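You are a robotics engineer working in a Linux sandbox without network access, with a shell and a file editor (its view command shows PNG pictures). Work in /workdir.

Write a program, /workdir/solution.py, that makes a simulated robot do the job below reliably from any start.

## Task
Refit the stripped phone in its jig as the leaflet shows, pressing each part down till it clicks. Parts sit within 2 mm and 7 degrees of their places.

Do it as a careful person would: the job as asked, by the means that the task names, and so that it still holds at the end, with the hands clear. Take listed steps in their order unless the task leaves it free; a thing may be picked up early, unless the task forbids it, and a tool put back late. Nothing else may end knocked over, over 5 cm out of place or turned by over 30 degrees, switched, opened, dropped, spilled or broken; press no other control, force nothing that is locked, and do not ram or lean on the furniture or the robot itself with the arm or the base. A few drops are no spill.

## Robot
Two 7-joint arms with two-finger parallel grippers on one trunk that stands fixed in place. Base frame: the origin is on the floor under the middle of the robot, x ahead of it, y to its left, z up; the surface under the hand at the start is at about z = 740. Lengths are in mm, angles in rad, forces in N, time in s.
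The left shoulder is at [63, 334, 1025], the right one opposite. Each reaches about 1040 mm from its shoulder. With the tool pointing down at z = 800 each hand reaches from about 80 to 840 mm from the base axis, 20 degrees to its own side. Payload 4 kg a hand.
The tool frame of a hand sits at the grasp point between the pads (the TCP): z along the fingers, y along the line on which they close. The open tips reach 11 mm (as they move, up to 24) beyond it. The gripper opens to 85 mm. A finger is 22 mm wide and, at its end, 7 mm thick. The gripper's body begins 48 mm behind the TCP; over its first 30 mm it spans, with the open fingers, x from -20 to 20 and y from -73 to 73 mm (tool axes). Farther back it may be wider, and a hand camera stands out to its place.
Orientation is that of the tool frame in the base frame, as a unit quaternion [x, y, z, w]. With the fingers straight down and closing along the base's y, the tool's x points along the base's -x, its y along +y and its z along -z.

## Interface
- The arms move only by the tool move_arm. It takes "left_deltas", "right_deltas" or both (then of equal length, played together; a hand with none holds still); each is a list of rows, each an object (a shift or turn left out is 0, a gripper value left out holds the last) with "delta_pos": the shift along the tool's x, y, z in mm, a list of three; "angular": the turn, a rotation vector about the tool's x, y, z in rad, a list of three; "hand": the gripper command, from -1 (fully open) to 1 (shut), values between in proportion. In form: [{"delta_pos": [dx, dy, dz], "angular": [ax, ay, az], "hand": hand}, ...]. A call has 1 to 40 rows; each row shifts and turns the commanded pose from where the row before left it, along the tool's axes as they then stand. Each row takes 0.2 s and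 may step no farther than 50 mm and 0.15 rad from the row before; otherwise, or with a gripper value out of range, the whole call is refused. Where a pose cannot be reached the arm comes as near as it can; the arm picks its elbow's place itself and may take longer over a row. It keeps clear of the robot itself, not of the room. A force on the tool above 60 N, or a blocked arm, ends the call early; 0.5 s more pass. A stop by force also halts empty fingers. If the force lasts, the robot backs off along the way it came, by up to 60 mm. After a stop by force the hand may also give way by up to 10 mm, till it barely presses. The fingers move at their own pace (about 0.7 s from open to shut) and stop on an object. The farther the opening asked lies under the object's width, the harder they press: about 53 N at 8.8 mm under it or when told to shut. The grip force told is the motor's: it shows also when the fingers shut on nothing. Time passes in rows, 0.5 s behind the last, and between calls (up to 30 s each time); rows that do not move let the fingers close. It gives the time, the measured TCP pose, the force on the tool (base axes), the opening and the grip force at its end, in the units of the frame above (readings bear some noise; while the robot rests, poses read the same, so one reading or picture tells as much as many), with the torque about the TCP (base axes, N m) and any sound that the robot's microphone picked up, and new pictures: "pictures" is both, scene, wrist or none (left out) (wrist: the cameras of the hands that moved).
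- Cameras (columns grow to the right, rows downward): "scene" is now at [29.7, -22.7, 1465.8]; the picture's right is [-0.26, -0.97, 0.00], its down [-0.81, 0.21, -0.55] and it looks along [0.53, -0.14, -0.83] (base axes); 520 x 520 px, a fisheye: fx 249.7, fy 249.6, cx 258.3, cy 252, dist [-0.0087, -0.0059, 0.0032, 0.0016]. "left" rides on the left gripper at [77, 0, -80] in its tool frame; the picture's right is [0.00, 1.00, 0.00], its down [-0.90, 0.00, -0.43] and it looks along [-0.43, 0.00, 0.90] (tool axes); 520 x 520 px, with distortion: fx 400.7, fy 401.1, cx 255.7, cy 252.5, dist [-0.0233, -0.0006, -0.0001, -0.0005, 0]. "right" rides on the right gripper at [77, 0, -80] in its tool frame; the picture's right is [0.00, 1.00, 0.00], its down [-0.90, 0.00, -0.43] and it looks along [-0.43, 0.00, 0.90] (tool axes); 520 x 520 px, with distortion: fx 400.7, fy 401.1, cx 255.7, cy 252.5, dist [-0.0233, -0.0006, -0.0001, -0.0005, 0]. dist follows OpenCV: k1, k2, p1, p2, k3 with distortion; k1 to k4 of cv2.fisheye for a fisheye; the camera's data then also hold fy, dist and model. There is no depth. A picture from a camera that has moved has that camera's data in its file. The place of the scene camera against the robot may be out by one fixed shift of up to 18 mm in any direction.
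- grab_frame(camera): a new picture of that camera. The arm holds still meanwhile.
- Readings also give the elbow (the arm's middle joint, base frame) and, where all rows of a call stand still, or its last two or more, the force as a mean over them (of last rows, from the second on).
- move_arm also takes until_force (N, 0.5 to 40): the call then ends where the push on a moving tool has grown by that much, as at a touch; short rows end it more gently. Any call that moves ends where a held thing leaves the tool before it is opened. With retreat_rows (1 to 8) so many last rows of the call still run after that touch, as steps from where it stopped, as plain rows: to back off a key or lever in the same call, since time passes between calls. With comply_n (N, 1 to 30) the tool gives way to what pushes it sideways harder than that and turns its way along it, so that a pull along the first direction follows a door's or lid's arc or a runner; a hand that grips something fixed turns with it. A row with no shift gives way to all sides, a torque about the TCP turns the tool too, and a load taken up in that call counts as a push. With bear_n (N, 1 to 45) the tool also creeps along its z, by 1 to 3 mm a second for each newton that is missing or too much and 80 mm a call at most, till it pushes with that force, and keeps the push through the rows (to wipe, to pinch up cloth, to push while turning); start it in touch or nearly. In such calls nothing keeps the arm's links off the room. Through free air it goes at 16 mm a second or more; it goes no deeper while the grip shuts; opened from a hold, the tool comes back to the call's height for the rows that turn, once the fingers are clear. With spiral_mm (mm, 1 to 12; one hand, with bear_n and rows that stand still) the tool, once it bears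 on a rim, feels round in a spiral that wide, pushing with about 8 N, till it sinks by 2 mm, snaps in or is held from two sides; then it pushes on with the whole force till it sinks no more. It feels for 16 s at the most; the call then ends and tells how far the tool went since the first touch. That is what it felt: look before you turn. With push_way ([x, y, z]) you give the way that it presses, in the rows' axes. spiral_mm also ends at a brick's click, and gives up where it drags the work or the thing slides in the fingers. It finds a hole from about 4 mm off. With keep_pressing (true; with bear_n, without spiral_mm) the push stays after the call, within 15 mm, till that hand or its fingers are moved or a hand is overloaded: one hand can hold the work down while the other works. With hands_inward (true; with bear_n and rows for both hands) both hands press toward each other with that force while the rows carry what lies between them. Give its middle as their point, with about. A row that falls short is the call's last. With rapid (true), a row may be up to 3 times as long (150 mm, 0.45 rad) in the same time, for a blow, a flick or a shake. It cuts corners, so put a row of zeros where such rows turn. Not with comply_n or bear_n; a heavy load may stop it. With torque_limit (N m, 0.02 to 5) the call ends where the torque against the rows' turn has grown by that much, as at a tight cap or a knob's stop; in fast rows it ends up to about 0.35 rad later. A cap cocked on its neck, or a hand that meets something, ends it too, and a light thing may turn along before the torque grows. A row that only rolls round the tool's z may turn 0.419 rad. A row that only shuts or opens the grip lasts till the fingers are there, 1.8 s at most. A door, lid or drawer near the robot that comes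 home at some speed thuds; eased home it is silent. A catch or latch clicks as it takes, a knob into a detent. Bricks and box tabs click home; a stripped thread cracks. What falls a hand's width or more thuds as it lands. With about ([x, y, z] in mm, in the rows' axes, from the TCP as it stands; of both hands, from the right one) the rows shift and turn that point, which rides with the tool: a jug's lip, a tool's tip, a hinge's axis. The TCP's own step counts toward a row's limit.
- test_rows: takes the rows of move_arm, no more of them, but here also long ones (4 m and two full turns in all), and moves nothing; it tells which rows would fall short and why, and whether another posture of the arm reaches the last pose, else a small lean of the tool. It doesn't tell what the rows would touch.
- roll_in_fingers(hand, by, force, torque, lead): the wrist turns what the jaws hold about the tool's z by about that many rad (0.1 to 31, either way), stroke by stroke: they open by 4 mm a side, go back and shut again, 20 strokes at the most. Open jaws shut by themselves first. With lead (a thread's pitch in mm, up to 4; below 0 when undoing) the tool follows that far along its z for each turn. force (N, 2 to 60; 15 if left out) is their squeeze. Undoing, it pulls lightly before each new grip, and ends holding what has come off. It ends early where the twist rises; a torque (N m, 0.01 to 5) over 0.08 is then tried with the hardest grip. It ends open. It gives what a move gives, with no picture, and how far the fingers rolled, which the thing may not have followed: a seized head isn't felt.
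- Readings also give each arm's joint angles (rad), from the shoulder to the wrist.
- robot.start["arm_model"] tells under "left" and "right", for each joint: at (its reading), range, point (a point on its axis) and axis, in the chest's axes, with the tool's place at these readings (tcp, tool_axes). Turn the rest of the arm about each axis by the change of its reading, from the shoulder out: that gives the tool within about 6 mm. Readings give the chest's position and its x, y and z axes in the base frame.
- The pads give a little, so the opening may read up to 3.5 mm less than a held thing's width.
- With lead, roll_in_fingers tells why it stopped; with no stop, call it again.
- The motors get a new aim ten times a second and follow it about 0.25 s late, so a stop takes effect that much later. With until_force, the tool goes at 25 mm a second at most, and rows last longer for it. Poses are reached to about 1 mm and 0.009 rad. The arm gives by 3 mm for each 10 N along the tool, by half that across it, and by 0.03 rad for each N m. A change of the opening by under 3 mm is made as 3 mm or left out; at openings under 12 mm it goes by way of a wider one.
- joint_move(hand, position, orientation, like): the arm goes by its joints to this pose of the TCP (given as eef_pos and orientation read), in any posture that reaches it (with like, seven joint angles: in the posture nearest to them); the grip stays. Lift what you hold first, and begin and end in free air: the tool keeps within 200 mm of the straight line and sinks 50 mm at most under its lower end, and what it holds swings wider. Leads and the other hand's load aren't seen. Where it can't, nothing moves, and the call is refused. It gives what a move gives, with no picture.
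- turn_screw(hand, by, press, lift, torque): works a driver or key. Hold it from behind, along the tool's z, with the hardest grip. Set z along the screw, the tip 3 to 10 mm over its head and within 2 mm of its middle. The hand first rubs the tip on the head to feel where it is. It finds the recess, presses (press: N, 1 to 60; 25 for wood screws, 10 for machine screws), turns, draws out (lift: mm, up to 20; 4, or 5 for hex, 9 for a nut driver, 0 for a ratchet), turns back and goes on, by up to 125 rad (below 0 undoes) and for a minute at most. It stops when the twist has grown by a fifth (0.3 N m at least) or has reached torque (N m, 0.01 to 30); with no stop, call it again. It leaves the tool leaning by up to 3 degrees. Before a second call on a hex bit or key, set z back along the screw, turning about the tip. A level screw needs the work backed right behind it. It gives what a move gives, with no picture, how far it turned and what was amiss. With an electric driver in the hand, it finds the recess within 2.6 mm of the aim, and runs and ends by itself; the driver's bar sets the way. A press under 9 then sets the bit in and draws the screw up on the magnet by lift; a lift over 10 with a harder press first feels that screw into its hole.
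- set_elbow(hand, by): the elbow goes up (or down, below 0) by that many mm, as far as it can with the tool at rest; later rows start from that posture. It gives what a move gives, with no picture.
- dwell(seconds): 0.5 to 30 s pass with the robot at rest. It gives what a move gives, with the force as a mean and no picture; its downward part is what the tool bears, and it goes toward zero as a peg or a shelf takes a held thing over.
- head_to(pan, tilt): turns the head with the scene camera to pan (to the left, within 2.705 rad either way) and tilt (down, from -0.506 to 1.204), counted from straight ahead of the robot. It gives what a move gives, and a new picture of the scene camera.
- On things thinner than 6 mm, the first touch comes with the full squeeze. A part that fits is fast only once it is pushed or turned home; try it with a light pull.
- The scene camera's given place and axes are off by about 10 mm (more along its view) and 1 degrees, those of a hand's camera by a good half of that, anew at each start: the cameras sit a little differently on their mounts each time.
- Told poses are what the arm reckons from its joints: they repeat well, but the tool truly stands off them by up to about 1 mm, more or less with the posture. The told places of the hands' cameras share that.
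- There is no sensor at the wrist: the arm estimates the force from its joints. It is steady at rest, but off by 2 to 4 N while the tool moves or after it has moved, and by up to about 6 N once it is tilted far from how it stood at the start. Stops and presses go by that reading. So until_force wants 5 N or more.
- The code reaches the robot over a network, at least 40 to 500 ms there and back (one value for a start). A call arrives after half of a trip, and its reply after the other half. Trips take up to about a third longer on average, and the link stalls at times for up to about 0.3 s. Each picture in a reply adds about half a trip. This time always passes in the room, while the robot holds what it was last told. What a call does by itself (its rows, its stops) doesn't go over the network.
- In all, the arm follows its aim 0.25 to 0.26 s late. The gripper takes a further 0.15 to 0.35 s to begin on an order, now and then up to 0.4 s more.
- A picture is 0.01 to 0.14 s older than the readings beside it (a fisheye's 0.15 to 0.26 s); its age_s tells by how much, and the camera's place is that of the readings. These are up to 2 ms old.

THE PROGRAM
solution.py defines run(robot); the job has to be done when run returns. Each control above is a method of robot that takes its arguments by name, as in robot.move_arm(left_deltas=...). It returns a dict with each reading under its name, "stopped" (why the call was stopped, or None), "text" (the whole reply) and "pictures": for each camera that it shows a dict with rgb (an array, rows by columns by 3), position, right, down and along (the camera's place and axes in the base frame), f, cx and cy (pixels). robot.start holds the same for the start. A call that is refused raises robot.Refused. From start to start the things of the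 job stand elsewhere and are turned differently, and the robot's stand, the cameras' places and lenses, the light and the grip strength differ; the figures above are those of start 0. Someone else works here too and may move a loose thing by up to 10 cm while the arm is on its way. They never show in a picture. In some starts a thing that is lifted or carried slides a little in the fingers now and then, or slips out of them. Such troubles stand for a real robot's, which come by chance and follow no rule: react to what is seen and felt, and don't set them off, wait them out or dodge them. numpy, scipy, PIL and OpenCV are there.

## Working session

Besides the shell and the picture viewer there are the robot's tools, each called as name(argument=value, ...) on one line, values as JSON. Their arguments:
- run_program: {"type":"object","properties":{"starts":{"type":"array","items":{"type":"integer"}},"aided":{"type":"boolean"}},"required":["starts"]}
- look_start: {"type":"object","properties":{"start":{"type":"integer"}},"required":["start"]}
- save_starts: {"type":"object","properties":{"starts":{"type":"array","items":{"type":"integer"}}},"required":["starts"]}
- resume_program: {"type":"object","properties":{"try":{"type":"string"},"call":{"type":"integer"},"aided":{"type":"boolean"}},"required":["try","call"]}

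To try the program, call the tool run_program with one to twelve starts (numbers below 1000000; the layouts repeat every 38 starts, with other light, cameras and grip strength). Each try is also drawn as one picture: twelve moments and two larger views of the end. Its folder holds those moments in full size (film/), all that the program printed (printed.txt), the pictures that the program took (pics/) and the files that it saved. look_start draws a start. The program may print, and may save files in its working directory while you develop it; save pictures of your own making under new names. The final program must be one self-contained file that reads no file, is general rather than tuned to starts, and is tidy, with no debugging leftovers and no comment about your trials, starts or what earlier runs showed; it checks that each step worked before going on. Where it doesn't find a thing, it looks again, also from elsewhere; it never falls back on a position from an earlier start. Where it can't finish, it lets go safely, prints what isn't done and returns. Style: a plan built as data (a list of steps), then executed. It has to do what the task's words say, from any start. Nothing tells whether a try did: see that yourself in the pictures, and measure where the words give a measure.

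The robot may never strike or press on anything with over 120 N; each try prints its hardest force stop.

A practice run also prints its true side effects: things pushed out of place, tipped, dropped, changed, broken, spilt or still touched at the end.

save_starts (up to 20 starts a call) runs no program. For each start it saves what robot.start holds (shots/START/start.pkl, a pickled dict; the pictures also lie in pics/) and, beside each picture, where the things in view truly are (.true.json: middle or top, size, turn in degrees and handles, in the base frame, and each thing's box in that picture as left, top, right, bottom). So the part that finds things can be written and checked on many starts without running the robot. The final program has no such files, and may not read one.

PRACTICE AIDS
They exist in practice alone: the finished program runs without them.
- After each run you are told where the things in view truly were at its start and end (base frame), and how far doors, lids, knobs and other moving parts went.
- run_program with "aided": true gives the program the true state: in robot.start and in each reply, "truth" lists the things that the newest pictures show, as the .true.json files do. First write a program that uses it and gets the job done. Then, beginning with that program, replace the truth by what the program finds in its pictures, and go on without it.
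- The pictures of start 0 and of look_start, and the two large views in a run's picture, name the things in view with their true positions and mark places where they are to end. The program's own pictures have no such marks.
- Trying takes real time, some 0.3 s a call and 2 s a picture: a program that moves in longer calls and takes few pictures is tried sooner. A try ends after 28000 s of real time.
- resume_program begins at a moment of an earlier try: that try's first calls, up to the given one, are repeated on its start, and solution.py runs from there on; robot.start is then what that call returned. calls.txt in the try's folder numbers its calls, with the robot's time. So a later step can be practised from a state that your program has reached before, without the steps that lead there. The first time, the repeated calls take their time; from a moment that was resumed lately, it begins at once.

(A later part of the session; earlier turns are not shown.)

```bash
cd /workdir; ls; ls dev dev/src; wc -l dev/src/*.py; cat dev/build.sh
```

```text
dev
pics
runs
shots
solution.py
start0
dev:
base.py
build.sh
c1.py
c2.py
c3.py
c4.py
c8.npy
cal.py
cals.pkl
cams.pkl
cands.pkl
dbg.py
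e1.py
e2.py
e3.py
e4.py
e5.py
e6.py
e7.py
e7a.py
e8.py
ed.py
found.pkl
g1.py
g2.py
g3.py
kin.py
lay.py
lib.py
mont.py
parts.py
ph8.pkl
ph8pose.npy
pl.sh
refine.py
refine2.py
rl.py
s1.py
s_rib.py
s_set.py
s_x.py
sec.py
sl.py
src
src_old
src_v1
src_v2
src_v3
src_v4
src_v5
sum.sh
sv.py
t_cal.py
t_close.py
t_false.py
t_find.py
t_obs.py
t_parts.py
t_plan.py
t_rest.py
t_set.py
t_surv.py
t_truth.py
t_ver.py
tmp.py
truepose.py
trues.pkl
v1.py
v2.py
v3.py
v_close.py
v_held.py
v_log.py
v_map.py
v_phone.py
ver.pkl
x_data.py
x_drop.py
x_kin.py
x_rib.py
x_slide.py

dev/src:
00_head.py
10_shape.py
15_models.py
17_plan.py
20_picture.py
25_finding.py
27_bench.py
30_arm.py
40_moves.py
50_work.py
   73 dev/src/00_head.py
  170 dev/src/10_shape.py
  139 dev/src/15_models.py
   35 dev/src/17_plan.py
  217 dev/src/20_picture.py
  119 dev/src/25_finding.py
  244 dev/src/27_bench.py
  141 dev/src/30_arm.py
  232 dev/src/40_moves.py
  409 dev/src/50_work.py
 1779 total
#!/bin/bash
# build.sh [extra files]: concatenates the sources into solution.py
cd /workdir; python3 - "$@" <<'P'
import glob,sys
parts=[open(f).read().rstrip('\n') for f in sorted(glob.glob('dev/src/*.py'))+sys.argv[1:]]
open('solution.py','w').write('\n\n\n'.join(p.lstrip('\n') for p in parts)+'\n')
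P
python3 -c "import ast;ast.parse(open('/workdir/solution.py').read())"; wc -l solution.py
 12 parallel starts need <=250MB RSS each (machine 4GB; run 027 OOM). /tmp/mon.txt = background memory monitor
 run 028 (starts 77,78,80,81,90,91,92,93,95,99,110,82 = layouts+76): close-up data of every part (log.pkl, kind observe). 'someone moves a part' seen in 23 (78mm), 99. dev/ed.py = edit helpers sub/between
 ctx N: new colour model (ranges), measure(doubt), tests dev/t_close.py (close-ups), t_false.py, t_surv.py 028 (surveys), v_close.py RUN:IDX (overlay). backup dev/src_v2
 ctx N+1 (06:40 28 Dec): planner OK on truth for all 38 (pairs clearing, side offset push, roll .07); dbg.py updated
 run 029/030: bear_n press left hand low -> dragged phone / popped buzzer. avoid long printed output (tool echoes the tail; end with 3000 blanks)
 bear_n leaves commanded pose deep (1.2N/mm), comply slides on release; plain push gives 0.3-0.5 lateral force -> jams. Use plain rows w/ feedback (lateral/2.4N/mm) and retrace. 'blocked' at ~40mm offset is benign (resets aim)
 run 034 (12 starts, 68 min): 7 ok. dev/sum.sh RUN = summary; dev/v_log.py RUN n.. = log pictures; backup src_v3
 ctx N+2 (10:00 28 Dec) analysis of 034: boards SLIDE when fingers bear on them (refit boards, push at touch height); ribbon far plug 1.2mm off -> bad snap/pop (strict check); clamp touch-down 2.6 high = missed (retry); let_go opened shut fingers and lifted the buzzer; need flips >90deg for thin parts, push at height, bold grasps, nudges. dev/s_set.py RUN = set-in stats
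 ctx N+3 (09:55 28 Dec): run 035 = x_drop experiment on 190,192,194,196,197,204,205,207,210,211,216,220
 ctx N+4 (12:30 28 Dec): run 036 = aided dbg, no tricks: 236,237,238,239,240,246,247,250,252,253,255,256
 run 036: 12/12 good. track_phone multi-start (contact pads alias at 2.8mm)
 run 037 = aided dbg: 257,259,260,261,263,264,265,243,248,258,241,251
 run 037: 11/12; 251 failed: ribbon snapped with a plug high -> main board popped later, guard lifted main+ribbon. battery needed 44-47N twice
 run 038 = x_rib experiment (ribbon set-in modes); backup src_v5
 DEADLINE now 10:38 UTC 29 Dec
```

```bash
cd /workdir; cat dev/src/50_work.py
```

```text
# ---------------------------------------------------------------- the work

class Unfinished(Exception):
    """A step that cannot be done."""


class Fitter:
    def __init__(self, robot):
        self.sounds = []
        self.arms = [Arm(robot, side, self.sounds) for side in ("right", "left")]
        self.bench, self.active, self.surveys = None, None, 0
        self.load, self.heard, self.lost = np.zeros((0, 3)), 0, 0
        self.made, self.tried = [], []     # all moves made; those that were no help, or may not have been

    # ------------------------------------------------------------ getting about

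    def skin(self, arm):
        return np.r_[hand_skin(round(min(arm.opening, 85)), 0), self.load]

    def park(self):
        """Take the working arm back to its resting pose and posture."""
        arm, self.active = self.active, None
        if arm:
            self.travel(arm, arm.rest)
            arm.swing(arm.rest)

    def use(self, arm):
        if self.active is not arm or arm.strayed:
            self.park()
        self.active = arm

    def over(self, arm, tool):
        """The tool raised or lowered to the height at which it travels."""
        points = carry(tool, self.skin(arm))
        lift = self.bench.phone[2, 3] + CLEAR - points[:, 2].min()
        return raised(tool, np.clip(self.bench.relief().lift(points) + 4, lift, lift + 20))

    def rise(self, arm):
        clear = self.over(arm, arm.aim)
        if clear[2, 3] > arm.aim[2, 3] + 2:
            arm.move(clear, step=12)

    def travel(self, arm, goal):
        """Go to a pose in the clear, by a way nearer to the robot where the straight one is not free."""
        step = 25 if len(self.load) else 45
        if self.bench is None:
            arm.move(goal, step=step)
            return
        self.rise(arm)
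        relief, skin = self.bench.relief(), self.skin(arm)
        for back, up in ((0, 0), (0, 20), (60, 20), (120, 30), (200, 40), (280, 60)):
            limit = max(arm.aim[0, 3], goal[0, 3]) - back
            stops = [pose((min(0, limit - end[0, 3]), 0, up)) @ end for end in (arm.aim, goal) if up] + [goal]
            ways = [tool for start, end in zip([arm.aim] + stops, stops) for tool in arm.path(start, end, 12)]
            if all(relief.lift(carry(tool, skin)) < -1 for tool in ways):
                for stop in stops:
                    arm.move(stop, step=step)
                return
        raise Trouble("there is no free way")

    # ------------------------------------------------------------ looking

    def scan(self, arm, near=None):
        """Pictures of the arm's half of the table, or of its part near a place; from other places each time."""
        shift, views = (0, 1, -1)[self.surveys % 3], []
        for row, (x, forward) in enumerate(((500, -0.3), (600, 0), (680, 0.35))):
            for side in (400, 200, 0)[::(-1) ** row]:
                x_seen, y = x + 250 * forward, -arm.sign * min(side + 60 * shift, 420)
                if near is None or (abs(near[:2, 3] - (x_seen, y)) < (220, 170)).all():
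                    views.append(viewing((x - 35 * abs(shift), y, 990), forward))
        pictures = []
        if views:
            self.park()
            arm.grip(85)
            for view in views:
                arm.swing(view)
                pictures.append(arm.look())
            arm.swing(arm.rest)
        return pictures

    def calibrate(self, hands, phone):
        """Look at the phone closely with each hand and bring both cameras to agree on it; gives whether that worked."""
        close = {arm: [] for arm in self.arms[::-1]}
        for arm, offset in product(close, ((0, 45, 200), (0, -45, 200), (-10, 0, 145))):
            self.use(arm)
            self.travel(arm, viewing(phone[:3, 3] + offset))
            close[arm].append(arm.look())
        for leeway in (2, 0.01):
            places, shares = zip(*(calibrate(hands[arm], pictures, phone, leeway) for arm, pictures in close.items()))
            phone = flat(*sum(places)[:3, 3] / 2, yaw_of(sum(places)))
        self.bench = Bench(phone) if min(shares) > 0.45 else None
        return self.bench is not None

    def begin(self):
        """Look over the table, calibrate both hand cameras and chart what lies there."""
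        for arm in self.arms:
            arm.swing(arm.rest)
        for _ in range(3):
            scans = {arm: self.scan(arm) for arm in self.arms}
            self.surveys += 1
            hands = {}
            for arm, pictures in scans.items():
                balance(arm.camera, pictures)
                hands[arm] = find_fingers(arm.camera, pictures)
            pictures = sum(scans.values(), [])
            score, rough = Chart(pictures, flat(630, 0, 760), (500, 700), 3.0).spot(PHONE)[0]
            if score > 0.9 and self.calibrate(hands, rough):
                self.bench.chart_stands(pictures)
                self.bench.chart_parts(pictures, SEARCH_ORDER, [(JIG, self.bench.phone)])
                return
        raise Unfinished("the phone is not to be seen")

    def search(self, shape, attempt):
        """Look for a part anew: first around where it was missed, then over the whole table."""
        bench = self.bench
        near = bench.missed[shape][0] if attempt == 0 and bench.missed[shape] else None
        pictures = [picture for arm in self.arms for picture in self.scan(arm, near)]
        self.surveys += 1
        if near is not None:
            bench.chart_parts(pictures, [shape], [] if bench.over_phone(near) else [(JIG, bench.phone)])
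        else:
            bench.chart_stands(pictures)
            bench.chart_parts(pictures, [step.shape for step in PLAN if step not in bench.fitted], [(JIG, bench.phone)] * (attempt % 2))

    def inspect(self, move):
        """Measure a part and its neighbours in two pictures from over where a move begins; gives whether it is there."""
        arm = move.arm
        self.use(arm)
        self.rise(arm)
        if abs(arm.opening - move.opening) > 3:
            arm.grip(move.opening)
        skin, relief = self.skin(arm), self.bench.relief()
        over = self.over(arm, move.tool)
        ahead = flat(0, 0, 0, yaw_of(over))[:3, :3]
        others = [pose(ahead @ shift) @ over for shift in ((-50, 0, 0), (-30, 35, 10), (-30, -35, 10), (0, 45, 15),
                                                           (0, -45, 15), (35, 0, 20), (0, 0, 40))]
        others = [other for other in others if arm.reaches(other) and relief.lift(carry(other, skin)) < -3]
        pictures = []
        for view in others[:1] + [over]:
            self.travel(arm, view)
            pictures.append(arm.look())
        return self.bench.observe(move.step.shape, pictures)

    # ------------------------------------------------------------ deciding

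    def choose(self, step):
        """The best next move for a part: press it, take it, or first shift it or what is in its way."""
        bench, arms, place = self.bench, self.arms, self.bench.loose[step.shape]
        made, relief = [move.kind for move in self.made if move.step is step], bench.relief(without=[step.shape])
        moves = list(taking_moves(bench, arms, step, place, relief))
        set_in = bench.misfit(step, place) < step.play + 0.1 * made.count("seat") - 0.1 and tilt_of(place) < 0.25
        if set_in and not (made[-1:] == ["press"] and cheapest(moves)):
            return cheapest(pressing_moves(bench, arms, step, step.presses[0]))
        if cost_of(moves, self.tried) > 4 and not bench.over_phone(place):
            moves += [*sliding_moves(bench, arms, step, cost_of(moves, self.tried)), *clearing_moves(bench, arms, step, self.tried)]
        if cost_of(moves, self.tried) > 6:
            moves += taking_moves(bench, arms, step, place, relief, bold=True)
        limit = min(cost_of(moves) + 2, 24)
        if cost_of(moves, self.tried) > limit:
            moves += nudging_moves(bench, arms, step, limit)
        return cheapest(moves, self.tried) or cheapest(looking_moves(bench, arms, step), self.tried)

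    def advance(self, step):
        """Look at a part from where the next move begins, anew if that changes the choice, and make the move."""
        move = self.choose(step)
        for _ in range(2):
            if move is None:
                self.bench.miss(step.shape)
                return
            try:
                seen = self.inspect(move)
            except Trouble as trouble:
                print(f"{move.step.name}: {trouble}")
                self.tried.append(move._replace(kind="look"))
                return
            if not seen:
                self.tried.append(move._replace(kind="look"))
                self.bench.miss(move.step.shape)
                return
            looked, move = move, self.choose(step)
            if move and alike(looked, move):
                break
        if move:
            self.make(move)

    def make(self, move):
        """Carry out a move; where it goes wrong, the hand lets go and the part is looked at anew."""
        actions = {"seat": self.transfer, "aside": self.transfer, "drag": self.slide, "push": self.slide, "press": self.press}
        try:
            if move.kind not in actions:
                self.bench.miss(move.step.shape)
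                raise Trouble("there is no way to take it")
            self.use(move.arm)
            actions[move.kind](move)
            if move.kind != "seat":
                self.tried.append(move)
        except Trouble as trouble:
            print(f"{move.step.name}: {trouble}")
            self.tried.append(move)
            self.let_go()
        self.made.append(move)

    def fit(self, step):
        """Bring one part to its seat and press it home."""
        searches = 0
        for _ in range(MOST_MOVES):
            if step.shape in self.bench.loose:
                self.advance(step)
                searches *= bool(self.bench.missed[step.shape])
            elif searches < MOST_SEARCHES:
                self.search(step.shape, searches)
                searches += 1
            self.mend(step)
            if step in self.bench.fitted:
                return
        raise Unfinished(f"the {step.name} could not be " + ("fitted" if step.shape in self.bench.loose else "found"))

    def mend(self, latest):
        """While a fitted part has been heard to come loose, press them again, the nearest to the latest first."""
        def lacking():
            return len(self.bench.fitted) - self.sounds.count("snap") + self.sounds.count("pop")

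        for step in self.bench.fitted_near(latest):
            if lacking() > self.lost:
                self.heard = len(self.sounds)
                try:
                    self.bear_down(step, step.presses[0], self.arms)
                except Trouble as trouble:
                    print(f"{step.name}: {trouble}")
                    self.let_go()
                self.heard = len(self.sounds)
        self.lost = max(0, lacking())

    # ------------------------------------------------------------ handling

    @property
    def clicked(self):
        """Whether the part in work has been heard to snap in, and not to come loose again."""
        return self.sounds[self.heard:][-1:] == ["snap"]

    def check_hold(self, arm, grip):
        if arm.squeeze < 5 or abs(arm.opening - grip.width) > 3.6:
            raise Trouble("the part is not in the fingers")

    def approach(self, move, opening, within):
        """Bring the fingers, at that opening, to just over where a move begins."""
        arm = move.arm
        if abs(arm.opening - opening) > 1.5:
            arm.grip(opening)
        self.travel(arm, self.over(arm, move.tool))
        arm.settle(raised(move.tool, 8), (within, within, 2))

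    def pick(self, move):
        """Feel for the ground beside a part and take it; gives its pose in the tool."""
        arm, tool = move.arm, move.tool
        self.approach(move, move.opening, 0.1 * (move.opening - move.grip.width))
        gap, higher = -self.bench.relief(without=[move.step.shape]).lift(carry(tool, hand_skin(move.opening, 0))), 0
        if gap < 3 and arm.feel(6, raised(tool, -10)):
            higher = max(-1.5, arm.tool[2, 3] - tool[2, 3] + gap + 0.3)
            if higher > 2.2:
                raise Trouble("something is in the way of the fingers")
        arm.settle(raised(tool, higher), (1.2, 1.2, 0.45))
        held = pose((inverse(arm.tool) @ raised(tool, higher))[:3, 3] * (1, 0, 1)) @ move.held
        self.load = carry(held, move.step.shape.solids.skin(4))
        arm.grip(move.grip.width - 4)
        self.check_hold(arm, move.grip)
        return held

    def transfer(self, move):
        """Pick a part up and put it where the move says."""
        arm, shape = move.arm, move.step.shape
        held = self.pick(move)
        self.heard = len(self.sounds)
        del self.bench.loose[shape]
        try:
            self.rise(arm)
            self.check_hold(arm, move.grip)
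            held = self.set_in(move, held) if move.kind == "seat" else self.lay_aside(move, held)
            self.check_hold(arm, move.grip)
        finally:
            self.bench.release(shape, arm.tool @ held)
        arm.grip(move.grip.width + 4)
        self.load = self.load[:0]
        self.rise(arm)

    def set_in(self, move, held):
        """Measure the held part against the phone and lower it into its pocket; gives its pose in the tool."""
        arm, step, bench = move.arm, move.step, self.bench
        self.travel(arm, self.over(arm, bench.seat(step) @ inverse(held)))
        self.check_hold(arm, move.grip)
        score, held = bench.observe_held(step.shape, held, arm.look())
        if score < 0.1 and not any(old.step is step and old.kind == "seat" for old in self.made):
            print(f"{step.name}: it does not sit in the fingers as it should")
            return self.lay_aside(move, held)
        for attempt in range(4):
            goal = raised(bench.seat(step), PROUD) @ inverse(held)
            drop = max(0, bench.relief().lift(carry(goal, hand_skin(move.grip.width, 0))))
            arm.settle(raised(goal, 6))
            arm.feel(6, raised(goal, -8))
            self.check_hold(arm, move.grip)
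            held = bench.observe_held(step.shape, held, arm.look()).place
            down = arm.tool[2, 3] < goal[2, 3] + drop + 1.7
            if self.clicked or down and bench.misfit(step, arm.tool @ held) < step.play - 0.22 + 0.1 * attempt + 0.2 * drop:
                break
        return held

    def lay_aside(self, move, held):
        """Lay the held part on bare mat, where both arms reach it; gives its pose in the tool."""
        arm, shape, relief = move.arm, move.step.shape, self.bench.relief()
        spots = relief.free_spots(shape.size.max() / 2 + 24)
        spots = spots[np.argsort(norm(spots - STAGE) + 0.3 * norm(spots - arm.tool[:2, 3]))]
        for spot in spots[:200]:
            options = []
            for yaw in np.arange(8) * PI / 4:
                tool = pitched(yaw, move.pitch)
                tool = pose((*(spot - carry(tool @ held, (0, 0, shape.height / 2))[:2]), 0)) @ tool
                tool = raised(tool, self.bench.table - carry(tool, self.skin(arm))[:, 2].min())
                if relief.lift(carry(tool, hand_skin(move.grip.width, 9))) < 1.5:
                    options.append((effort(arm, tool) + 0.2 * abs(wrap(yaw - bearing(arm.aim)[0])), yaw, tool))
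            if options and min(options)[0] < math.inf:
                tool = min(options)[2]
                self.travel(arm, self.over(arm, tool))
                arm.move(raised(tool, 7), step=12)
                arm.feel(6, raised(tool, -5))
                return held
        raise Trouble("there is no room to lay the part down")

    def slide(self, move):
        """Shift a part with shut fingers, which bear lightly on it or skim over the ground behind it."""
        arm, shape, start = move.arm, move.step.shape, move.tool
        self.approach(move, 0, 1)
        gap = -self.bench.relief(without=[shape]).lift(carry(start, hand_skin(0, 0))) if move.kind == "push" else -3
        if gap < 4:
            if not arm.feel(6, raised(start, -14)) or arm.tool[2, 3] > start[2, 3] + 3:
                raise Trouble("the fingers do not touch down where they should")
            start = raised(start, arm.tool[2, 3] - start[2, 3] + gap * (abs(gap) > 1.6))
        arm.feel(25 if move.kind == "drag" else 15, start, pose(move.shift) @ start, step=3)
        way = (arm.tool - start)[:3, 3] * (1, 1, 0)
        self.bench.loose[shape] = pose(way * (1 - 4 / max(norm(way), 4) * (move.kind == "push"))) @ self.bench.loose[shape]
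        if move.kind == "push":
            arm.move(pose(3 * UP - 3 * move.shift / norm(move.shift)) @ arm.aim)
        self.rise(arm)

    def bear_down(self, step, press, arms):
        """Press on a part at its seat, harder by degrees, till it clicks or the hardest press is reached."""
        move = cheapest(pressing_moves(self.bench, arms, step, press))
        if move is None:
            return
        arm = move.arm
        self.use(arm)
        self.approach(move, press.opening, 1)
        if not arm.feel(8, raised(move.tool, -10), step=3):
            raise Trouble("it is not in its pocket")
        touch = arm.aim
        for force in PRESS_FORCES:
            arm.bear(force)
            if self.clicked or arm.tool[2, 3] < touch[2, 3] - 4:
                break
        arm.move(touch, step=6)
        self.rise(arm)

    def press(self, move):
        """Press a part that lies in its pocket, at one spot after another, till it clicks.

        A pop after its click may come from a part under it, so these are then pressed as well."""
        step = move.step
        spots = [(step, press) for press in step.presses]
        beneath = [(other, other.presses[0]) for other in self.bench.fitted_near(step)[:3]]
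        for number, (part, press) in enumerate(spots + spots[:1] + beneath):
            if number >= len(spots) and "snap" not in self.sounds[self.heard:]:
                break
            self.bear_down(part, press, [move.arm] if part is step else self.arms)
            if self.clicked:
                del self.bench.loose[step.shape]
                self.bench.fitted.append(step)
                self.heard = len(self.sounds)
                return
        raise Trouble("it does not click")

    def let_go(self):
        """Set down whatever the working hand holds, and rise clear."""
        arm = self.active
        if len(self.load):
            if arm.squeeze > 5:
                arm.feel(6, raised(arm.aim, -60), step=3)
            arm.grip(min(85, arm.opening + 8))
        self.load = self.load[:0]
        if self.bench:
            self.rise(arm)


def run(robot):
    fitter, left_to_do = Fitter(robot), list(PLAN)
    try:
        fitter.begin()
        for step in PLAN:
            fitter.fit(step)
            left_to_do.remove(step)
            print(f"{step.name}: clicked home")
        if fitter.lost:
            print("A part was heard to come loose and did not click again: the fit needs checking.")
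    except (Unfinished, Trouble, robot.Refused) as reason:
        print(f"Stopped: {reason}. Not fitted: {', '.join(step.name for step in left_to_do)}.")
    try:
        if fitter.active:
            fitter.let_go()
            fitter.park()
    except (Trouble, robot.Refused) as reason:
        print(f"The hand could not be taken back to its rest: {reason}.")
```

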